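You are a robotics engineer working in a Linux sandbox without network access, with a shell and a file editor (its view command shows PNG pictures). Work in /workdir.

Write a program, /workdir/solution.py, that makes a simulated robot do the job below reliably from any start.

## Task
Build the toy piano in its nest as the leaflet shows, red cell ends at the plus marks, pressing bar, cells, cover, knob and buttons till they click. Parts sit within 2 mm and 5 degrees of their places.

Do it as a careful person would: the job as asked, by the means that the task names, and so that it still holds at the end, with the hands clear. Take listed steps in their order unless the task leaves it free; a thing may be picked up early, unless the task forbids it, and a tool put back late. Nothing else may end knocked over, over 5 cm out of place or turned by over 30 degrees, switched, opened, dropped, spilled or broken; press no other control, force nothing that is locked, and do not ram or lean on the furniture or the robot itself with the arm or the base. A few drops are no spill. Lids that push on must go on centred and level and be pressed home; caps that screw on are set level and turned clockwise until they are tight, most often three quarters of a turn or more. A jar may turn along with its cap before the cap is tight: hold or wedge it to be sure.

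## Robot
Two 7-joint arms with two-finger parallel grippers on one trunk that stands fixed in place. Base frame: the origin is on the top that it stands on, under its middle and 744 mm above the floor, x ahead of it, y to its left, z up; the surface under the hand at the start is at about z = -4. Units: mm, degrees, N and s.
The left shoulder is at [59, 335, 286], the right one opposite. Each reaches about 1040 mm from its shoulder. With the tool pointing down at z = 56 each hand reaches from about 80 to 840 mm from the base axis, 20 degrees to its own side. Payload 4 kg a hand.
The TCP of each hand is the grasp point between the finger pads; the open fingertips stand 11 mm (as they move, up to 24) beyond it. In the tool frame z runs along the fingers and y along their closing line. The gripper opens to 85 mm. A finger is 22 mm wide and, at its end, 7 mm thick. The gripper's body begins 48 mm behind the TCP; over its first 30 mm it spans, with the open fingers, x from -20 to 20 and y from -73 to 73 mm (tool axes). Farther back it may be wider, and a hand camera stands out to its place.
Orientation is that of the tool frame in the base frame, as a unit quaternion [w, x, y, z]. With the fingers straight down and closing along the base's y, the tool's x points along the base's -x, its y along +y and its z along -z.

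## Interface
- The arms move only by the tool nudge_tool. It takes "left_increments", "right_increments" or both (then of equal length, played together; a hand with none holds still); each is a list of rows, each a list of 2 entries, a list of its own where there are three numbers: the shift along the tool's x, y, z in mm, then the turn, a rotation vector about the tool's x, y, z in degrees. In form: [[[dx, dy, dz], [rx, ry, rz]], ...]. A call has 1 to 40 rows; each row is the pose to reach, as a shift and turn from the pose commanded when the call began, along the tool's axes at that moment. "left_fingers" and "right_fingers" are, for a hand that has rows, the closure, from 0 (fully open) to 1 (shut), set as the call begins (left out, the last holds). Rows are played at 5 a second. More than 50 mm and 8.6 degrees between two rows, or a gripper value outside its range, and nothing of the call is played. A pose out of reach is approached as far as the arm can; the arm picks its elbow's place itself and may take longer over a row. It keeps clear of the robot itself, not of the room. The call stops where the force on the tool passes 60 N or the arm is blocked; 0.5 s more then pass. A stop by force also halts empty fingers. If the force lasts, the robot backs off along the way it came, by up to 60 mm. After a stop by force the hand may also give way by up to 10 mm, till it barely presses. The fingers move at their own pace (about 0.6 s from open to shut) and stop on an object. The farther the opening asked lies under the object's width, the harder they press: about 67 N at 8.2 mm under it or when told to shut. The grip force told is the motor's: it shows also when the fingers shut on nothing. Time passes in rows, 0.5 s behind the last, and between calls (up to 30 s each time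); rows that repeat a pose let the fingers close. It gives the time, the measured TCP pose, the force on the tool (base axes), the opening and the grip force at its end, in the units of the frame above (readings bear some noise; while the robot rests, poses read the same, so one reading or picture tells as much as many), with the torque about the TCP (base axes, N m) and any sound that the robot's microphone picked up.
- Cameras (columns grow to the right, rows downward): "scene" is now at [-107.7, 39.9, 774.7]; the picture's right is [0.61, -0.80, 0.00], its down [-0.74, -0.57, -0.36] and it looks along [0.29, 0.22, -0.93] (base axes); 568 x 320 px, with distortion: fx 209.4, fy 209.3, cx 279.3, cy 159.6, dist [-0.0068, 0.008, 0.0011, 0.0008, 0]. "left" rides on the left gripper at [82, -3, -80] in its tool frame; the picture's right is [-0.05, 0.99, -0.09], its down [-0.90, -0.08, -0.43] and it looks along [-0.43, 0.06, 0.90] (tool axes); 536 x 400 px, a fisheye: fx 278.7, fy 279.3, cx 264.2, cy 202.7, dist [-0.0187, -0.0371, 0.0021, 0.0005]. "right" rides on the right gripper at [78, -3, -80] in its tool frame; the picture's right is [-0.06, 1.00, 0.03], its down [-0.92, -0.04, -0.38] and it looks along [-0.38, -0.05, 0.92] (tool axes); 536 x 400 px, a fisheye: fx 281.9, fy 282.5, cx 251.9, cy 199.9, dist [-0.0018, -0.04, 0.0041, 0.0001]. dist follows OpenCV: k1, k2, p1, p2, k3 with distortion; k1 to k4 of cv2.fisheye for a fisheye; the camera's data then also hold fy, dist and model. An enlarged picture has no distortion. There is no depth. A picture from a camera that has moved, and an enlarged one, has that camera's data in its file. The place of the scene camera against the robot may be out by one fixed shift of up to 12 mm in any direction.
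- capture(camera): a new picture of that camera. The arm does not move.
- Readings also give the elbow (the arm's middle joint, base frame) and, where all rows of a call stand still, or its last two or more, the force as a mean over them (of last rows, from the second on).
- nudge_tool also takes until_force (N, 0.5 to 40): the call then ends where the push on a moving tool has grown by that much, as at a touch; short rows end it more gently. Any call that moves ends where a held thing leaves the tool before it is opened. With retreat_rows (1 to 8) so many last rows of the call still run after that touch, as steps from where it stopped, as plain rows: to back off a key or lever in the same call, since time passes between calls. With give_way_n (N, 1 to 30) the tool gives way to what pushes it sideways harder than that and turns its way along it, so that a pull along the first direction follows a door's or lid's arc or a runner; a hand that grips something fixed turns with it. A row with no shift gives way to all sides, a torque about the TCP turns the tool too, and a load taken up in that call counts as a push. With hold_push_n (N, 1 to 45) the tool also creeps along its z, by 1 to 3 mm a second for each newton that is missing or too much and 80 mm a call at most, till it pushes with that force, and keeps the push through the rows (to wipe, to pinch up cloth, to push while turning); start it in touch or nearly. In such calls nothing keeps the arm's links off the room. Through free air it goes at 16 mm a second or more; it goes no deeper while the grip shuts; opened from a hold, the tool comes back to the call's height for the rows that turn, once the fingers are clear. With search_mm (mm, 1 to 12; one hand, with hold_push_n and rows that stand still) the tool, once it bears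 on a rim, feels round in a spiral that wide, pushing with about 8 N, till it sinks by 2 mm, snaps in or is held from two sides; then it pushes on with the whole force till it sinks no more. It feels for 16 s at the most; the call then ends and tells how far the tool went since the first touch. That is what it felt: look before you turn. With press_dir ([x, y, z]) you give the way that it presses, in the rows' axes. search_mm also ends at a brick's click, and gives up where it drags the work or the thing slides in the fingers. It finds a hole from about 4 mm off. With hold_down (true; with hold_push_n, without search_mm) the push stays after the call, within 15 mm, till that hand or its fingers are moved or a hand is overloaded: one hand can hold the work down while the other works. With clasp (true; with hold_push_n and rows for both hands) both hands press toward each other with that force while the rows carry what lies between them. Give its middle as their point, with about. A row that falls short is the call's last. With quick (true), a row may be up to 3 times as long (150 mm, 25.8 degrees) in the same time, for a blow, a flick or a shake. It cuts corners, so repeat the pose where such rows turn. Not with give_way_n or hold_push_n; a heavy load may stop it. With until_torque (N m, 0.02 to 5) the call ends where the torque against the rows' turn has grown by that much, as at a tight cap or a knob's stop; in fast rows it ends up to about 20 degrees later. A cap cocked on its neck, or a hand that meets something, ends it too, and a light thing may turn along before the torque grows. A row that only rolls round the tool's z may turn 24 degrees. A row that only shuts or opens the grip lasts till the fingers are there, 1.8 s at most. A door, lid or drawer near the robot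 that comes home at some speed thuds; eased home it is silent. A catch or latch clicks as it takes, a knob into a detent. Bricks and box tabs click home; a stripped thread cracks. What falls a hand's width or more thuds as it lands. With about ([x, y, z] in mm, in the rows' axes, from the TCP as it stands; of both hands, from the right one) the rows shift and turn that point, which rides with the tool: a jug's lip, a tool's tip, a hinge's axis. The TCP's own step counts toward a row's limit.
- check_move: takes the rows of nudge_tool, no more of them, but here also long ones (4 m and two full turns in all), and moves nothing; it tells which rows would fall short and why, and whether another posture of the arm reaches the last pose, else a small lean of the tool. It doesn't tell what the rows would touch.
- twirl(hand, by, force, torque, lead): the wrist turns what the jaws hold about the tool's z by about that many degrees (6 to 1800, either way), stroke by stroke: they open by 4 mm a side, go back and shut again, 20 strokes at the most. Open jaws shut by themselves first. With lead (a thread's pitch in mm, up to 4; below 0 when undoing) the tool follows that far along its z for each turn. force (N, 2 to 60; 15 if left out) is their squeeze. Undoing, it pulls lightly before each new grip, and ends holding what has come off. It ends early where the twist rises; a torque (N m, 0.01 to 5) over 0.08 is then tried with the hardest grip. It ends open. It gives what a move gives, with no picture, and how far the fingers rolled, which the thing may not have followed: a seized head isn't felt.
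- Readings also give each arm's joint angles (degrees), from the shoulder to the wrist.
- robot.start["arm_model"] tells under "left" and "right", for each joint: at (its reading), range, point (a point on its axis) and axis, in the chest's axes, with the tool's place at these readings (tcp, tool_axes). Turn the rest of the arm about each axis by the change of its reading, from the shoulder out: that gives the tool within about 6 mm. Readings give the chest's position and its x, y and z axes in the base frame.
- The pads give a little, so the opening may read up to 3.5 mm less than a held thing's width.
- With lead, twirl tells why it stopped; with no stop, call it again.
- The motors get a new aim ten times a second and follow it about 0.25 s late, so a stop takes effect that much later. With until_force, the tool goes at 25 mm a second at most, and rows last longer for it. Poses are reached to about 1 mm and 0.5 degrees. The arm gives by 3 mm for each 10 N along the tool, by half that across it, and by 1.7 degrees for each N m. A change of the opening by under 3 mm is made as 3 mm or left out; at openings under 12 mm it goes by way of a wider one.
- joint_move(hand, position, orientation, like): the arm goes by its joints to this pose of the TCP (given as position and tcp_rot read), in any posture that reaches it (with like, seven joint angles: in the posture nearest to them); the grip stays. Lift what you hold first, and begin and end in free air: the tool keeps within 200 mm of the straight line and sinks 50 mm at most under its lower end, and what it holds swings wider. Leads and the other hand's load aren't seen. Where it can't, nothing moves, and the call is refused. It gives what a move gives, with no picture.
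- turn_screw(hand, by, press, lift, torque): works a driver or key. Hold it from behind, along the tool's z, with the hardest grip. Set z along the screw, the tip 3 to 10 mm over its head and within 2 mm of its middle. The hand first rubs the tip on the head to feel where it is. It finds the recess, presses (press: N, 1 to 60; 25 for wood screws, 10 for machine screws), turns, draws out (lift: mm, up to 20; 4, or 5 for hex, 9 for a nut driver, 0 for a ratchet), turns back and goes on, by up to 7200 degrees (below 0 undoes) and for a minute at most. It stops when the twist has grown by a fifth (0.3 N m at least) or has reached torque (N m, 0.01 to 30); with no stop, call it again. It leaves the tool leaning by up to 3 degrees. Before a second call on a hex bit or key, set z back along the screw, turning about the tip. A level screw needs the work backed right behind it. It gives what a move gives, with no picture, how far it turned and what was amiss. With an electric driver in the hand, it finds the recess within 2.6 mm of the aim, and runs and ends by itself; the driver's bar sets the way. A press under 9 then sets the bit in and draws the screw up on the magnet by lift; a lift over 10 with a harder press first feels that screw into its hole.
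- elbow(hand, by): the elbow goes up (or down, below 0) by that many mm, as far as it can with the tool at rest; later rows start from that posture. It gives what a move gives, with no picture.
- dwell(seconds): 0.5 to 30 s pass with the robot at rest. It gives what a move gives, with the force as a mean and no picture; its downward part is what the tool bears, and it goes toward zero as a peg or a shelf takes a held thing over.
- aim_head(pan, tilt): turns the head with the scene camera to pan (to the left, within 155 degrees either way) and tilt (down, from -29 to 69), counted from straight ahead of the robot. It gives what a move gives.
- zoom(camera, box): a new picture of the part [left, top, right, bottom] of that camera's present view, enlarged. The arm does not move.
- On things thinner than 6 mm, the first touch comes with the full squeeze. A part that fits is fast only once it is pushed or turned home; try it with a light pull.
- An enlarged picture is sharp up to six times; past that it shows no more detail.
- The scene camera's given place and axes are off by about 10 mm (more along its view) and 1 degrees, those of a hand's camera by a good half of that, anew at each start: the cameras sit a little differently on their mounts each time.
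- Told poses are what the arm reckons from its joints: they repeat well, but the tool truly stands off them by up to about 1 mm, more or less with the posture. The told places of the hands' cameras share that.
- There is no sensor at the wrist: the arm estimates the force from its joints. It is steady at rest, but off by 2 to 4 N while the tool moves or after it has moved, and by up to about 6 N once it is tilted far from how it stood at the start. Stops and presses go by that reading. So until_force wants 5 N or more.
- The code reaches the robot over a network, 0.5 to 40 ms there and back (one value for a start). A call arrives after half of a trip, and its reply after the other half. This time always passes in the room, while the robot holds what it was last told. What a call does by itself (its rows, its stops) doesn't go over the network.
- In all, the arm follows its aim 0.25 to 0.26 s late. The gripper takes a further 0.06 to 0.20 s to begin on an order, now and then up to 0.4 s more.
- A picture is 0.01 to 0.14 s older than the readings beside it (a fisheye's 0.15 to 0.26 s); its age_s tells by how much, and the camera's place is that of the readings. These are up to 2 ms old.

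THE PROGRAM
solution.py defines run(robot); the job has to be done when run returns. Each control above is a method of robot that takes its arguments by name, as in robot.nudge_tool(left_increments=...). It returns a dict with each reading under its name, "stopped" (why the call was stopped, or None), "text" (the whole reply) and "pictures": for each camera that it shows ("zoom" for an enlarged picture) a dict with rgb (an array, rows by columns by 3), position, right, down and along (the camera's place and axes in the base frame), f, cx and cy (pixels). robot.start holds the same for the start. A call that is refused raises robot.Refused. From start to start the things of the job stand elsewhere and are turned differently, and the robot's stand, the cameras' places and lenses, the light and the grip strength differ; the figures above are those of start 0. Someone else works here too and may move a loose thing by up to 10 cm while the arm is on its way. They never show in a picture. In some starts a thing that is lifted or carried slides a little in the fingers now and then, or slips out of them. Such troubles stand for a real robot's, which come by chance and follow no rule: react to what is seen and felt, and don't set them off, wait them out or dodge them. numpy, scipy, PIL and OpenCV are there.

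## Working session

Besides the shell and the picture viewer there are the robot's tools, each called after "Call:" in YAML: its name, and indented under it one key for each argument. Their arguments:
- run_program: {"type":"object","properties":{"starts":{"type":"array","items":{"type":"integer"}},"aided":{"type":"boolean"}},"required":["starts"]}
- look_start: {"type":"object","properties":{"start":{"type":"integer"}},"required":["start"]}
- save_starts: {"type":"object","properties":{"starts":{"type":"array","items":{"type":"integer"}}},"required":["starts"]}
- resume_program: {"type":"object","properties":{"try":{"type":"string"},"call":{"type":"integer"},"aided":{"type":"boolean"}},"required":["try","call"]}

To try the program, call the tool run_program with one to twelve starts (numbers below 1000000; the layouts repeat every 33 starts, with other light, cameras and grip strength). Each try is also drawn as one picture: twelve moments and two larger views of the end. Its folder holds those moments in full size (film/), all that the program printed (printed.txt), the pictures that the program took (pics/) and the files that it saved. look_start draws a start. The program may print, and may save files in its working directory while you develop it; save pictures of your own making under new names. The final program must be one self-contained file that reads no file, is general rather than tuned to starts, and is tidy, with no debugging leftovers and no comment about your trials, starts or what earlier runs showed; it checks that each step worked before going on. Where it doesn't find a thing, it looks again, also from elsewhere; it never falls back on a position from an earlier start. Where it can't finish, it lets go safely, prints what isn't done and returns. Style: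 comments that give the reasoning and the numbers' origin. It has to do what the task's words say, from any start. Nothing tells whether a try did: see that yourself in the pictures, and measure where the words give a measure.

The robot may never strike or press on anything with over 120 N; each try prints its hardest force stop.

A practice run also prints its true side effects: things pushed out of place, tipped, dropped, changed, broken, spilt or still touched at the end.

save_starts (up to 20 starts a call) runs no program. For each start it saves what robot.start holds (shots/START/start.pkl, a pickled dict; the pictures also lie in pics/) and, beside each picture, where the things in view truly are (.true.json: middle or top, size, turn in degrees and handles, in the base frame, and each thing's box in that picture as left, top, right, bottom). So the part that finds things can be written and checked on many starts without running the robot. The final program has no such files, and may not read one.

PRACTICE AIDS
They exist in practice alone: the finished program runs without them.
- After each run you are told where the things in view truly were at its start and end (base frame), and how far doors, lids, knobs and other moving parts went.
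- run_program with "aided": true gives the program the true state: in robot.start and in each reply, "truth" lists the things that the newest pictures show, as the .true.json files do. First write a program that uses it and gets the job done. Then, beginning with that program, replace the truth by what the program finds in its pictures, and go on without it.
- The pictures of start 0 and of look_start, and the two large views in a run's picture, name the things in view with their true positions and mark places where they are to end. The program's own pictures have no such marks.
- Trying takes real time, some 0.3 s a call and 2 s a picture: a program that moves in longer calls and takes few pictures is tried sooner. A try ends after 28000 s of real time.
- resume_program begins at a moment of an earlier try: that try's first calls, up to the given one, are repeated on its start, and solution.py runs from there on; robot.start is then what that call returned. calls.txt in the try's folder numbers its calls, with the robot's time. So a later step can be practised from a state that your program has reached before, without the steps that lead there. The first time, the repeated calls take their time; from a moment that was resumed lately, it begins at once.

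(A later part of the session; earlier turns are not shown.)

```bash
cd /workdir && cat src/i_find.py src/j_plan.py
```

```text
# ---------------------------------------------------------------------------
# Spotting the parts in a picture of the table.
# ---------------------------------------------------------------------------
def colouring(kind, hue):
    """The kind's colours (a hue, "dark", "grey" or "light"), each with the solids that have it."""
    solids = kind.shape.solids()
    if kind is CELL:
        red, black = Shape(), Shape()
        red.drum((7.9, 0, 0), 7.13, 16.1, axis=0)
        black.drum((-25.2, 0, 0), 7.13, 33.1, axis=0)
        return [(HUES["red"], red.solids()), ("dark", black.solids())]
    if kind is SPEAKER:
        # Its glossy top shows anything from black to light grey.
        return [("grey", solids)]
    return [({BOARD: 140, STRIP: "dark", BAR: "dark", COVER: "light"}.get(kind, hue), solids)]


def outlines(view, kind, hue, table, scale, middle, reach):
    """Places within reach of the middle where that kind's silhouette fits the colours of the view."""
    level = table + kind.rest
    size = np.ptp(kind.shape.corners(), axis=0)
    if kind is SPEAKER:
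        rings = Plan(view, level + size[2], middle, reach + size[0], 1).rings(size[0] / 2 * scale, 6)
        return [Body(kind.shape, shift(*place, level), scale, score ** 2) for place, score in rings]
    plan = Plan(view, level + 4, middle, reach + size.max() / 2, 2 if size.max() > 80 else 1.2)
    colours = colouring(kind, hue)
    if isinstance(colours[0][0], str):
        extent = np.array(plan.valid.shape[::-1]) * plan.cell
        places, leeway, count = [plan.origin + extent / 2], extent.max() / 2, 8
    else:
        patches = (plan.lay(view.tint(colours[0][0])) > 0.5) & plan.valid
        _, _, stats, middles = cv2.connectedComponentsWithStats(patches.astype(np.uint8))
        share = stats[:, cv2.CC_STAT_AREA] * plan.cell ** 2 / (size[0] * size[1])
        places, leeway, count = plan.origin + middles[(share > 0.15) & (share < 3)] * plan.cell, min(0.7 * size.max(), 75), 1
    if len(places) == 0:
        return []
    layers = [(plan.sources(view.darkness() * (1 if colour == "dark" else -1), 0.06) if isinstance(colour, str)
               else plan.sources(view.tint(colour), 0.08), solids) for colour, solids in colours]
    # From one turn to the next, the far end moves by about 4 mm.
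    yaws = [0] if kind.repeat == ROUND else np.arange(0, 180 if kind is COVER else kind.repeat, 500 / size.max())
    found = [body for place in places
             for body in match_outline(plan, layers, Body(kind.shape, shift(*place, level), scale), leeway, yaws, count)]
    return found + [replace(body, pose=body.pose @ flat(0, 2, 0, 180)) for body in found if kind is COVER]


def purity(view, kind, hue, body):
    """From 0 to 1, how far the body's silhouette has the kind's colours and a band around it has not."""
    px = view.f / view.project(body.middle)[1]
    result = 1.0
    for colour, solids in colouring(kind, hue):
        mask = view.silhouette([body.world(corners) for corners in solids])
        depth, distance = (cv2.distanceTransform(m, cv2.DIST_L2, 3) / px for m in (mask, 1 - mask))
        inside, band = (depth > 2) & view.open, (distance > 2.5) & (distance < 5) & view.open
        if inside.sum() < 8 or band.sum() < 8:
            return 0.0
        if colour == "grey":
            result *= np.mean(view.chroma()[inside] < 0.5)
        elif isinstance(colour, str):
            shade = view.darkness() * (1 if colour == "dark" else -1)
            coloured = view.chroma() > 0.5
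            unlike = (shade < np.percentile(shade[inside], 30) - 0.1) | coloured
            # Rubber and table may be of much the same grey.
            result *= max(unlike[band].mean(), 0.4 * kind.long) * (1 - coloured[inside].mean())
        else:
            tint = view.tint(colour)
            result *= tint[inside].mean() * max(0.0, 1 - 2 * tint[band].mean())
    return float(result)


def freedom(kind, across, up, angle):
    """Doubts for a fit, without the turn that a round part does not show."""
    return across, across, up, angle * (kind is not CELL), angle, angle * (kind.repeat != ROUND), 0


def best_fit(kind, body, views, doubt, others=(), **options):
    """Like fit; for the limp strip, with the bend that suits it best."""
    if kind is not STRIP:
        return fit(body, views, doubt, others, **options)
    fits = {}
    for curls in (range(-30, 16, 5), None):
        best = max(fits, key=lambda curl: fits[curl].score, default=0)
        for curl in curls or (best - 2, best - 1, best + 1, best + 2):
            fits[curl] = fit(replace(body, shape=strip_shape(curl)), views, doubt, others, **options)
    return max(fits.values(), key=lambda found: found.score)


def pinned_down(kind, body, view):
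    """The body fitted to one view, from a place good to 3 mm across the line of sight.

    Its height stays, and its scale takes up the error in that.
    """
    swing = 0 if kind.repeat == ROUND else min(np.degrees(6 / kind.size), 9)
    lean = min(600 / kind.size, 10)
    doubt, widths = (5, 5, 0, lean * (kind is not CELL), lean, swing, 0.03), (1.2, 0.8, 0.5, 0.3, 0.2)
    body = fit(centred(body), [view], doubt, widths=widths,
               search=(span(3, 1), span(3, 1), 0, 0, 0, np.unique(swing * span(1, 0.25)), 0))
    if kind.long:
        ends = fit(replace(body, shape=kind.shape.crosswise(0.85)), [view], (30, 0, 0, 0, 0, 0, 0.03), widths=(0.8, 0.5),
                   search=(span(35, 0.5), 0, 0, 0, 0, 0, span(0.03, 0.005)))
        body = fit(replace(ends, shape=kind.shape), [view], doubt, widths=widths[1:])
    return replace(body, score=body.score * marks_found(kind, body, [view], (0.5, 0.5, 0, 0, 0, 0, 0)))


def marks_found(kind, body, views, doubt, others=()):
    """Any long shadow has two straight sides; the ends, holes, pads and domes of both halves tell a long part."""
    result = 1.0
    if kind.long:
        marks = body.shape.crosswise(0.05)
        for half in (marks.only(marks.rows[:, 0] < 0), marks.only(marks.rows[:, 0] > 0)):
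            shown = max(np.mean(view.sees(body.world(half.rows[:, :3]))) for view in views)
            found = fit(replace(body, shape=half), views, doubt, others, widths=(doubt[0], 0.4, 0.2))
            result *= shown * found.score + (1 - shown) * 0.55
    return result


def spot(view, part, table, scale, middle, reach, hints=()):
    """The things in the view that look like that part; true ones score 0.4 or more."""
    found, kind = [], part.kind
    for rough in outlines(view, kind, part.hue, table + 12 * part.astray, scale, middle, reach) + list(hints):
        if rough.score > 0.25 and view.sees(rough.middle[None])[0]:
            # A part that has fallen may lie on any face, so only its colour and rough outline count.
            body = replace(rough, score=0.7) if part.astray else pinned_down(kind, rough, view)
            likeness = min(rough.score / 0.65, 1) * purity(view, kind, part.hue, body)
            score = body.score * likeness ** (0.5 if kind.long or part.astray else 1)
            if score > 0.2:
                found.append(replace(body, score=score, scale=scale))
    return found


def attitudes(kind):
    """Turns from standing upright to the ways in which a fallen part may lie."""
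    if kind.repeat == ROUND:
        return [np.eye(4), DOWN] + [turn(Z * yaw) @ turn(X * tilt) for yaw in range(0, 360, 30) for tilt in (40, 90, 140)]
    # A cell looks the same all round, and the bar the same from below.
    rolls = {CELL: [0], COVER: [0], BAR: range(-60, 120, 30)}.get(kind, range(0, 360, 30))
    return [turn((Y if kind is KEY else X) * roll) for roll in rolls]


def fallen(views, part, piano):
    """The part, lying anyhow within some 40 mm of where it was seen, from views from several sides."""
    kind, guess = part.kind, part.body
    level = guess.pose[2, 3] - kind.rest
    roughs = [(rough.score * (0.1 + purity(view, kind, part.hue, rough)), rough, view) for view in views
              for rough in outlines(view, kind, part.hue, level, guess.scale, guess.middle, 30) if apart(rough, guess) < 70]
    roughs = sorted(roughs, key=lambda rough: -rough[0])[:4] + [(0, guess, views[0])]
    swing = min(1000 / kind.size, 15)
    spread = np.array([4 + 10 * kind.long, 4, 10, 10, 15 if kind is KEY else swing, swing / 2])
    found = []
    for (_, rough, view), attitude in itertools.product(roughs, attitudes(kind)):
        middle = centred(rough).pivot
        pose = rough.pose @ middle @ attitude @ inv(middle)
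        # The least sure direction is the line of sight.
        axes = shift(rough.middle) @ toward(view.eye - rough.middle) @ turn(Z * yaw_of(rough.pose))
        found.append(shaken(replace(rough, pose=pose, pivot=inv(pose) @ axes,
                                    shape=strip_shape() if kind is STRIP else kind.shape), views, spread))

    def merit(body):
        """A wrong face may match as well as the right one, but with fewer edges."""
        colour = np.mean([purity(view, kind, part.hue, body) for view in views])
        return (body.score - 0.45) * np.sqrt(body.count) * min(colour + 0.05, 0.4)

    found.sort(key=lambda body: -body.score)
    for keep, refit in ((36, fit), (6, partial(best_fit, kind))):
        found = [refit(centred(body), views, freedom(kind, 2, 2, 8), [piano]) for body in found[:keep]]
        found.sort(key=merit, reverse=True)
    body = found[0]
    if kind is CELL:
        body.pose = body.pose @ turn(X * -np.degrees(np.arctan2(body.pose[2, 1], body.pose[2, 2])))
    colour = max(purity(view, kind, part.hue, body) for view in views)
    return replace(body, score=body.score * marks_found(kind, body, views, (1.5, 1.5, 3, 5, 3, 1, 0), [piano]) * min(colour / 0.3, 1))


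# ---------------------------------------------------------------------------
# Choosing the hand and the grasp.
# ---------------------------------------------------------------------------
TAKE_GAP, LEAVE_GAP = 8.0, 3.5      # how much wider than a part the fingers stand to take it and to let it go
MEET_GAP = 20.0                     # and to take it from the other hand
DETOUR = 45                         # the cost of setting a part down on the way and taking it anew


@cache
def grasp_pose(grip, scale, heading, tilt):
    """The TCP in the part's frame. The hand tilts about its closing line, so the pads stay flat on the part."""
    x, up = (a.ravel() for a in np.meshgrid(span(11, 0.25), np.arange(0, 30, 0.25)))
    pad = np.column_stack([x, 0 * x, fingertip(grip.width * scale) - up])
    rounded = np.hypot(np.maximum(np.abs(x) - 8, 0), np.maximum(3 - up, 0)) <= 3
    pad = apply(hand_pose(heading, tilt), pad[rounded])
    lift = grip.tips * scale - pad[:, 2].min()
    touch = pad[pad[:, 2] + lift < grip.top * scale].mean(0)
    return shift(*(np.array(grip.place) * scale - touch[:2]), lift) @ hand_pose(heading, tilt)


def finger_points(opening):
    """Points all over the last 30 mm of both fingers: the pads, and the links behind them."""
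    x, y, up = (a.ravel() for a in np.meshgrid(span(1, 0.25), span(1, 0.2), (0, 4, 7.5, 12.5, 18, 24, 30)))
    pads = np.column_stack([10 * x, np.copysign(opening / 2, y) + 6.6 * y, fingertip(opening) - up])
    links = pads * (0.8, 1, 1) + np.outer(y * np.interp(up, (7.5, 12.5), (4.7, 6.6)), Y)
    return np.vstack([pads, links[up > 7]])


def fingertip_marks(opening):
    """Two slabs just beyond the fingertips, to stand for whatever they have run into."""
    marks = Shape()
    for y in (-opening / 2 - 6.6, opening / 2):
        marks.box((-8, y, fingertip(opening) - 1), (8, y + 6.6, fingertip(opening) + 3), edges=False)
    return marks


def crowding(T, opening, obstacles):
    """How many of the fingers' points lie in or under these bodies."""
    points = apply(T, finger_points(opening))
    return sum(body.shape.hides(body.local(points), body.local(T[:3, 3] + 1e4 * Z), 0.2).sum() for body in obstacles)


def clutter(view, body, T, opening):
    """The length of the edges (mm) that the view shows beside the body, where the fingertips would come down."""
    tip = fingertip(opening)
    prints = [apply(T, [(x, g * (opening / 2 + y), tip - z) for x in (-11.5, 11.5) for y in (-3, 7.5) for z in (0, 6)])
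              for g in (-1, 1)]
    px = view.f / view.project(body.middle)[1]
    own = view.silhouette([body.world(corners) for corners in body.shape.solids()])
    own = cv2.dilate(own, np.ones((int(3 * px) | 1,) * 2))
    return np.count_nonzero(view.steps & (view.silhouette(prints) > own)) / px


@dataclass(frozen=True)
class Manner:
    """How a part sits in a hand."""
    arm: Arm
    grip: object        # a Grip or a Pinch
    heading: int
    tilt: int


def holds(arms, kind, body, spare, hindrance):
    """The ways to hold the body, as {manner: (cost, grasp)}, each at its best turn within the part's symmetry.

    A cost of 10 is about as bad as a tilt of 20 degrees. hindrance(T, opening) gives the cost of what is in the way.
    """
    found = {}
    for grip, back, tilt in itertools.product(kind.grips, (0, 180), (0, 10, -10, 20, -20, 30, 40, 50)):
        if back and kind.repeat < 360:
            continue
        opening = grip.width * body.scale + spare
        for yaw in range(0, 360, kind.repeat):
            grasp = turn(Z * yaw) @ grasp_pose(grip, body.scale, grip.heading + back, tilt)
            T = body.pose @ grasp
            strains = {arm: arm.strain(opening, T, shift(Z * 70) @ T) for arm in arms}
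            if min(strains.values()) < np.inf:
                # Tilted backward, the camera comes low and sees the part at a glancing angle.
                cost = grip.cost + max(tilt ** 2 / 40, -1.5 * tilt) + hindrance(T, opening)
                for arm, strain in strains.items():
                    manner = Manner(arm, grip, grip.heading + back, tilt)
                    if cost + strain < found.get(manner, [np.inf])[0]:
                        found[manner] = (cost + strain, grasp)
    return found


@dataclass
class Carry:
    """One hand takes a part with one grasp and sets it down with another that the part's symmetry makes alike."""
    cost: float
    manner: Manner
    take: np.ndarray
    leave: np.ndarray


def best_carry(start, end, failures):
    """The cheapest manner that both sets of holds share; one that has failed costs more each time."""
    carries = [Carry(start[manner][0] + end[manner][0] + 25 * failures.count(manner), manner,
                     start[manner][1], end[manner][1]) for manner in start if manner in end]
    return min(carries, key=lambda carry: carry.cost, default=Carry(np.inf, None, None, None))


def pinch_poses(pinch, body, tilts):
    """Costs, sides, tilts and poses of the TCP for that pinch. Friction holds a part that sits 16 degrees askew."""
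    frame = body.pose_at(pinch.place[0])
    line = frame[:3, :3] @ pinch.line
    heading, slope = np.degrees([np.arctan2(line[1], line[0]), np.arcsin(np.clip(line[2], -1, 1))])
    for side, tilt, askew in itertools.product((90, -90), tilts, (0, 8, 16)):
        lean = slope - np.copysign(askew, slope)
        # Leaning farther, the knuckles would come down to the height of the base's pins.
        if askew <= abs(slope) and abs(lean) < 36:
            yield (lean ** 2 / 30 + tilt ** 2 / 60 + 1.3 * askew + abs(pinch.place[0]) / 2, side, tilt,
                   shift(apply(frame, np.array(pinch.place) * body.scale)) @ turn(unit(np.cross(line, Z)) * lean)
                   @ hand_pose(heading + side, tilt) @ shift(Z * (pinch.reach - fingertip(pinch.width))))


def stands_up(grasp):
    """Whether the hand can set the part upright on the table with this grasp."""
    return grasp[2, 2] < -0.6 and abs(grasp[2, 1]) < 0.45


def best_pinch(arms, part, obstacles):
    """How to pick up a part that lies anyhow."""
    carries = [Carry(np.inf, None, None, None)]
    for pinch in part.kind.pinches:
        width = pinch.width * part.body.scale
        for cost, side, tilt, T in pinch_poses(pinch, part.body, (0, 20, 45)):
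            grasp = inv(part.body.pose_at(pinch.place[0])) @ T
            # The fingers need room both open and shut, but may stop a little short.
            cost += (12 * np.sqrt(sum(crowding(raised(T, 2), width + spare, obstacles) for spare in (0, TAKE_GAP)))
                     + DETOUR * (not stands_up(grasp)))
            for arm in arms:
                manner = Manner(arm, pinch, side, tilt)
                failed = sum(other.grip == pinch for other in part.failures) + part.failures.count(manner)
                carries.append(Carry(cost + arm.strain(width + TAKE_GAP, T, raised(T, 70)) + 15 * failed,
                                     manner, grasp, grasp))
    return min(carries, key=lambda carry: carry.cost)


def meeting(giver, kind):
    """Where the hands can meet in the air so that the other one takes the load from its top side.

    Gives the giver's pose, the taker's pinch and its grasp, or None.
    """
    taker, load = giver.other, giver.load
    own, grasps = giver.balls(np.eye(4)), []
    for pinch in kind.pinches:
        for cost, _, _, grasp in pinch_poses(pinch, Body(kind.laid, np.eye(4), load.scale), (0, 20)):
            balls = taker.balls(load.pose @ grasp, pinch.width + MEET_GAP)
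            room = np.min(np.linalg.norm(own[:, None, :3] - balls[:, :3], axis=2) - own[:, 3:] - balls[:, 3])
            if room > 5:
                grasps.append((cost + 3 * max(0, 15 - room) + gap(load.pose @ grasp, np.eye(4))[0] / 2, pinch, grasp))
    options = [(np.inf, None)]
    for (cost, pinch, grasp), x, lean, spin in itertools.product(
            sorted(grasps, key=lambda option: option[0])[:6], (320, 400, 480), (45, 70, 90), range(0, 360, 30)):
        T = shift(x, 0, giver.room.table + 200) @ turn(X * -giver.sign * lean) @ hand_pose(spin, 0)
        U = T @ load.pose @ grasp
        # Each hand comes from its own side. The limp strip must not stand on end.
        if U[1, 2] * giver.sign > 0.4 and U[2, 2] < 0.3:
            cost += sum(arm.strain(WIDE, V, V @ shift(Z * -90)) for arm, V in ((giver, T), (taker, U)))
            options.append((cost + 100 * kind.long * abs((T @ load.pose)[2, 0]), (T, pinch, grasp)))
    return min(options, key=lambda option: option[0])[1]
```

```bash
cd /workdir && grep -hE "^(def|class) |^    def |^[A-Z_, ]+ = " src/a_geom.py src/b_shape.py src/c_models.py src/d_vision.py src/e_detect.py src/g_setup.py | cut -c1-170; cat dev/b.sh dev/s.sh dev/lg.sh; cat dev/ed.py; ls dev; ls runs
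```

```text
X, Y, Z = np.eye(3)
def unit(v):
def wrap(angle):
def shift(x, y=None, z=None):
    T = np.eye(4)
def turn(rotvec):
    T = np.eye(4)
def inv(T):
    U = np.eye(4)
def apply(T, points):
def rotvec(T):
def yaw_of(T):
def tilt_of(T):
def flat(x, y, z, yaw):
def toward(direction):
def gap(A, B):
def blend(A, B, t):
    T = A @ turn(rotvec(inv(A) @ B) * t)
class Shape:
    def __init__(self, step=1.5):
    def add(self, place, tangent, n1, n2, radius=0.0, side=0.0):
    def line(self, a, b, n1=Z, n2=Z, radius=0.0, side=0.0, step=None):
    def circle(self, centre, r, slope1=90, slope2=90, axis=2, rounding=0.0, arc=(0, 360)):
    def hole(self, x, r, depth):
    def outline(self, corners):
    def box(self, lo, hi, rounding=0.0, foot=True, edges=True, step=None):
    def drum(self, foot, r, length, axis=2, solid=True, step=None):
    def pin(self, x, y, z0, z1, r, tip_r, cone):
    def joined(self, other, offset):
    def only(self, chosen):
    def crosswise(self, least):
    def solids(self):
    def corners(self):
    def seen_from(self, eye):
    def hides(self, points, eye, margin=-0.15):
class Body:
    def local(self, points):
    def world(self, points):
    def carried(self, T):
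    def pose_at(self, x):
    def middle(self):
def apart(a, b):
KEY_X = (np.arange(8) - 3.5) * 28.0
CELL_X = (-36.0, 18.0, 72.0)
SOCKET_X = (-40.0, 0.0, 40.0)
MARK_X, MARK_Y = 17.2, 60.0     # polarity marks, from the middle of their cell's place
FLOOR_HEIGHT = 10.6             # the base's floor above the table
def base_shape():
    def blade(x, y, w, length, top):
def board_shape():
def strip_shape(curl=0.0):
    def bent(points):
def key_shape():
def bar_shape():
def speaker_shape():
def cell_shape():
def cap_shape(r, shoulder, top_r, height):
def cover_shape():
def on_panel(x, y):
def leaflet_shape():
def fingertip(opening):
def gripper_shape(opening):
def camera_pose(picture):
    T = shift(picture["position"])
def sample(image, uv):
class View:
    def __init__(self, picture, pose, blockers=()):
    def eye(self):
    def carried(self, T):
    def hsv(self):
    def open(self):
    def steps(self):
    def grain(self):
    def edge_distances(self):
    def silhouette(self, solids):
    def chroma(self):
    def tint(self, hue):
    def darkness(self):
    def hue_at(self, points):
    def project(self, points):
    def shows(self, uv, border=3):
    def sees(self, points):
    def on_level(self, uv, z):
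    def blocked(self, points, others=(), margin=0.7):
class Edges:
    def moved(self, body):
def visible_edges(body, view, others=()):
def find_edges(edges, reach, keep=6):
def nearest_edges(edges, moved, width):
def nudged(body, x):
def centred(body):
def rescaled(body, view, scale):
def fit(body, views, doubt, others=(), search=None, widths=(1.2, 0.6, 0.3, 0.2)):
    def gather(reach):
        J = np.vstack([J * e.mm_per_px[:, None] for e, J in zip(found, slopes)])[:, free]
def votes(edges, slopes, tries, width):
def shaken(body, views, spread):
def span(reach, step):
class Plan:
    def __init__(self, view, z, middle, reach, cell):
    def lay(self, image):
    def sources(self, likeness, soft):
    def rings(self, radius, count):
def peaks_of(scores, count, apart):
def stencil(plan, body, solids, half):
def match_outline(plan, layers, body, reach, yaws, count=1):
def blueness(view):
def base_outline(view, guess, reach, yaws, scales):
def base_from_head(rig):
def base_from_hand(view, guess):
def solve_mount(arm, base, doubt, sights, pads):
    def unpack(x):
    def misses(x):
def redness_of_marks(view, base):
def read_leaflet(arms, base):
def calibrate(arm, base, doubt, count):
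#!/bin/sh
# b.sh 'python settings' [run ck]   dev build
cd /workdir; printf '\n%s\n' "$1" > /tmp/opts.py
[ -n "$2" ] && python -c "
import base64,zlib;print('CK=',base64.b64encode(zlib.compress(open('runs/$2/ck$3.pkl','rb').read())))" >> /tmp/opts.py
./build.sh /tmp/opts.py dev/hooks.py
#!/bin/sh
# summary of the newest runs: s.sh NNN [pattern]
for d in /workdir/runs/$1_*; do echo "== $d $(grep END $d/dev.txt)"; grep -E "${2:-SETBACK|Error|Lost}" $d/dev.txt | sed -E 's/ +/ /g' | cut -c1-${W:-130} | head -${N:-12}; done
#!/bin/sh
# lg.sh start t0 t1 [grep pattern]
case $1 in *_*) f=/workdir/runs/$1/dev.txt;; *) f=$(ls -d /workdir/runs/*_start$1 | tail -1)/dev.txt;; esac
awk -v a=$2 -v b=$3 '$1>=a && $1<=b' $f | grep -E "${4:-.}" | sed -E 's/ q \[[^]]*\]//; s/nudge //; s/<install[<a-z_]*//; s/play<//; s/ +/ /g; s/\[ /[/g; s/, /,/g' | cut -c1-${W:-190} | head -${N:-50}
def sub(p,*pairs):
    p='/workdir/'+(p if '/' in p else 'src/'+p); s=open(p).read()
    for a,b in zip(pairs[::2],pairs[1::2]):
        if '.....' in a:
            x,y=a.split('.....'); assert s.count(x)==1,(p,x,s.count(x)); i=s.index(x); j=s.index(y,i+len(x)) if y else len(s); s=s[:i]+b+s[j:]
        else:
            assert s.count(a)==1,(p,a,s.count(a)); s=s.replace(a,b)
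    open(p,'w').write(s)
b.sh
b0.pkl
b34.pkl
base1.pkl
base2.pkl
base3.pkl
base4.pkl
cc.pkl
cover.pkl
cover2.pkl
ed.py
f.py
g1.py
g2.py
g3.py
g4.py
g5.py
g6.py
hooks.py
lg.sh
lib.py
lib0.py
mont.py
nests.pkl
parts.pkl
pm.py
s.sh
scales.npy
show.py
t1.py
t2.py
t3.py
t4.py
t5.py
tr.py
tr2.py
tri.py
x1.py
x2.py
002_start0
004_start2
005_start2
007_start2
008_start34
008_start67
009_start1
009_start16
009_start24
010_start4
011_start4
012_start19
012_start2
012_start22
012_start4
012_start5
012_start7
013_start2
014_start2
014_start4
014_start5
015_start2
```

```bash
cd /workdir && cat dev/hooks.py 2>/dev/null | head -150; sed -n '/^class Body/,/^def centred/p' src/b_shape.py
```

```text
# ======== dev hooks ========
import pickle as _pk, time as _tm, traceback as _tb, sys as _sys
np.set_printoptions(suppress=True,linewidth=200,precision=2)
LOG=[]; _memo={}; _keep=[]; _OUT=open('dev.txt','w'); RIG=[None]; NV=[0]
def D(*a):
    _print('%6.1f'%(RIG[0].readings['time'] if RIG[0] else 0),*a,file=_OUT,flush=True)
def _conv(o):
    if isinstance(o,(Shape,View)):
        if o.__dict__.get('_rec',(0,))[0]!=id(o):
            d={k:v for k,v in o.__dict__.items() if k!='_rec'}
            if isinstance(o,View):
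                d={k:v for k,v in d.items() if k in('rgb','f','centre','size','pose','blockers','n','who','time')}; d['rgb']=cv2.imencode('.png',o.rgb)[1].tobytes()
            o._rec=(id(o),{'__c':type(o).__name__,**_conv(d)})
        return o._rec[1]
    if isinstance(o,Body): return {'__c':'Body',**_conv(o.__dict__)}
    if isinstance(o,dict): return {k:_conv(v) for k,v in o.items()}
    if isinstance(o,(list,tuple)): return [_conv(v) for v in o]
    if isinstance(o,np.ndarray): return o.copy()
    return o
Shape.__getstate__=lambda s:{k:v for k,v in s.__dict__.items() if k!='_rec'}
def _who(n=2):
    f=_sys._getframe(n); out=[]
    while f and len(out)<3:
        if not f.f_code.co_name.startswith(('<','_')): out.append(f.f_code.co_name)
        f=f.f_back
    return '<'.join(out)
_look=Arm.look
def _look2(self,*a,**k):
    v=_look(self,*a,**k); v.n=NV[0]; NV[0]+=1; v.who=self.side+' '+_who(); v.time=self.rig.readings['time']; LOG.append(('view',_conv(v),self.rig.readings.get('truth'))); D(' view',v.n,v.who); return v
Arm.look=_look2
_fit=fit
def fit(body,views,doubt,others=(),search=None,**k):
    r=_fit(body,views,doubt,others,search,**k); E=inv(body.pose)@r.pose
    if _who().startswith(('pinned_down','marks_found')) or 'fallen' in _who() or (_who().startswith('best_fit') and len(body.shape.rows)==len(STRIP.shape.rows)): return r
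    LOG.append(('fit',_conv(dict(body=body,views=views,doubt=doubt,others=list(others),search=search,**k)),_conv(r),_who()))
    D('  fit#%d'%(len(LOG)-1),_who(),[getattr(v,'n',-1) for v in views],'sc %.2f n %d'%(r.score,r.count),'d',E[:3,3],rotvec(E),'s %.3f'%r.scale); return r
_bf=best_fit
def best_fit(kind,body,views,doubt,others=(),**k):
    r=_bf(kind,body,views,doubt,others,**k); E=inv(body.pose)@r.pose
    if kind is STRIP:
        LOG.append(('fit',_conv(dict(body=replace(body,shape=r.shape),views=views,doubt=doubt,others=list(others),**k)),_conv(r),_who()))
        D('  fit#%d'%(len(LOG)-1),_who(),[getattr(v,'n',-1) for v in views],'sc %.2f n %d'%(r.score,r.count),'d',E[:3,3],rotvec(E),'curl',[c for c in range(-60,30) if strip_shape(c) is r.shape])
    return r
_spot=spot
def spot(view,part,*a,**k):
    r=_spot(view,part,*a,**k)
    if r: D('  spot',view.n,part.name,' '.join('%.2f%s'%(b.score,b.middle[:2].round().astype(int)) for b in r))
    return r
_call=Rig.call
def _call2(self,name,**a):
    RIG[0]=self
    try: r=_call(self,name,**a)
    except Setback as e: D('REFUSED',e); raise
    self.n=getattr(self,'n',0)+1
    if name in('nudge_tool','joint_move','elbow'):
        h=a.get('hand') or ('left' if 'left_increments' in a else 'right')
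        extra={k:v for k,v in r.items() if 'joints allow' not in k and 'stops so far' not in k and not k.startswith(('left_','right_','chest','head')) and k not in('text','time','pictures','truth','stopped')}
        D('   c%d'%self.n,name[:5],h[0],_who(3),len(a.get(h+'_increments',[])),{k:np.round(v,2).tolist() for k,v in a.items() if not k.endswith(('increments','fingers')) and name=='nudge_tool'} or '','p',r[h+'_position'],'F',r[h+'_ft_force'],'o',r[h+'_opening'],r[h+'_grip_force'],'q',np.round(r[h+'_joint angles']).astype(int).tolist(),('STOP '+str(r['stopped'])) if r['stopped'] else '',extra or '')
    return r
Rig.call=_call2
_print=print
def print(*a,**k):
    _print(*a,**k)
    if not k: D('SETBACK' if 'is built' not in a[0] else 'DONE',*a)
def _wrap(cls,name,before=None,after=None):
    f=getattr(cls,name)
    def _w(*a,**k):
        if before: before(*a)
        r=f(*a,**k)
        if after: after(r,*a)
        return r
    setattr(cls,name,_w)
class _P(_pk.Pickler):
    def persistent_id(s,o):
        if o is RIG[0].robot: return 'robot'
        if isinstance(o,Kind): return [k for k,v in globals().items() if v is o][0]
        if isinstance(o,type) and globals().get(o.__name__) is o: return o.__name__
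def _ck(job,part):
    job.rig.readings['pictures']=None; job.rig.readings.pop('truth',None)
    for a in job.arms: a.lens={**a.lens,'rgb':np.zeros(a.lens['rgb'].shape[:2]+(0,))}
    if not any(e[0]=='base' for e in LOG):
        LOG.append(('base',_conv(job.table.base))); D('PARTS',[p.name for p in job.parts],[yaw_of(p.seat) for p in job.parts if p.kind is CELL],job.piano.scale,job.piano.pose[:3,3],yaw_of(job.piano.pose))
    with open('ck%d.pkl'%job.rig.n,'wb') as f: _P(f).dump(job)
    D('TRY ck%d'%job.rig.n,part.name,'astray'*part.astray)
_wrap(Job,'advance',_ck)
def _plan(r,job,part,v):
    c,s=r; m=c.manner; D('PLAN',part.name,part.body.middle,'tilt %.0f'%tilt_of(part.body.pose),m.arm.side,type(m.grip).__name__,np.array(m.grip.place),m.grip.width,m.heading,m.tilt,'%.0f'%c.cost,'' if s is None else ('ASIDE',s[:3,3]))
_wrap(Job,'plan',None,_plan)
_fallen=fallen
def fallen(views,part,piano):
    t=_tm.process_time(); r=_fallen(views,part,piano); LOG.append(('fallen',_conv(dict(views=views,others=[piano],kind=part.kind.name,hue=part.hue,guess=part.body)),_conv(r),''))
    D('FALLEN #%d'%(len(LOG)-1),part.name,[v.n for v in views],'sc %.2f n %d'%(r.score,r.count),r.middle,'up',r.pose[2,:3],'cpu %.0f'%(_tm.process_time()-t),[(t['centre'],t['tilt']) for t in RIG[0].readings.get('truth') or [] if t['name'].split()[-1]==part.kind.name.split()[-1] and np.linalg.norm(t['centre']-r.middle)<60]); return r
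if 'DROPS' in globals():
    _play=Arm.play; _cur=[None]; _wrap(Job,'advance',lambda j,p:_cur.__setitem__(0,p))
    def _play2(self,poses,opening=None,**o):
        if self.load and _cur[0].name in DROPS and _who().startswith('fly') and gap(poses[0],poses[-1])[0]>60 and abs(poses[-1][2,3]-poses[len(poses)//2][2,3])<12:
            rng=np.random.default_rng(int(abs(self.pose[0,3])*10)); mode=DROPS.pop(_cur[0].name); k=int(len(poses)*rng.uniform(0.4,0.95))
            _play(self,poses[:k]); load,self.load=self.load,None
            if mode: self.move(shift(Z*30)@self.aim@turn(X*mode))
            _play(self,[poses[min(k+i,len(poses)-1)]@inv(poses[k-1])@self.aim for i in range(4)],self.opening+10); self.load=load; D('DROPPED',_cur[0].name)
            raise Setback('dropped on purpose')
        return _play(self,poses,opening,**o)
    Arm.play=_play2
if 'CK' in globals():
    def run(robot):
        import io,base64,zlib
        u=_pk.Unpickler(io.BytesIO(zlib.decompress(base64.b64decode(CK)))); u.persistent_load=lambda k: robot if k=='robot' else globals()[k]
        job=u.load(); RIG[0]=job.rig; job.rig.readings.update(robot.start)
        for p in job.parts:
            for k,v in Part('',KEY,None).__dict__.items(): p.__dict__.setdefault(k,v)
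        if 'resumed' in globals(): return resumed(job)
        job.table.unseen,un=job.table.unseen*0,job.table.unseen
        def _once(j,p):
            if un is not None and not hasattr(j,'_u'): j._u=1; j.table.unseen=un
        job.__dict__.pop('_u',None); _wrap(Job,'install',_once); job.build()
_inst=Job.install
def _inst2(self,part):
    if not part.seated and self.parts.index(part)<globals().get('UPTO',99): _inst(self,part)
Job.install=_inst2
_run=run
def run(robot):
    t=_tm.process_time()
    try: _run(robot)
    except BaseException: D(_tb.format_exc()); _print(_tb.format_exc().splitlines()[-1])
    finally:
        _pk.dump(LOG,open('log.pkl','wb')); D('END cpu %.0f'%(_tm.process_time()-t),'views',NV[0])
class Body:
    """A shape at a pose, with its scale and, once fitted, the share of its edge points that were found."""
    shape: Shape
    pose: np.ndarray
    scale: float = 1.0
    score: float = 0.0
    count: int = 0
    pivot: np.ndarray = field(default_factory=lambda: np.eye(4))    # the axes along which a fit moves it

    def local(self, points):
        return apply(inv(self.pose), points) / self.scale

    def world(self, points):
        return apply(self.pose, np.asarray(points, float) * self.scale)

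    def carried(self, T):
        return replace(self, pose=T @ self.pose)

    def pose_at(self, x):
        """The pose that a bent body would have if it ran straight on from x."""
        low, mid, high = np.interp((x - 5, x, x + 5), self.shape.spine[:, 0], self.shape.spine[:, 2])
        return (self.pose @ shift(np.array([x, 0, mid]) * self.scale) @ turn(Y * np.degrees(np.arctan2(low - high, 10)))
                @ shift(X * -x * self.scale))

    @property
    def middle(self):
        return self.world(self.shape.corners().mean(0))


def apart(a, b):
    """How far apart two bodies' middles are, seen from above."""
    return float(np.linalg.norm((a.middle - b.middle)[:2]))
```

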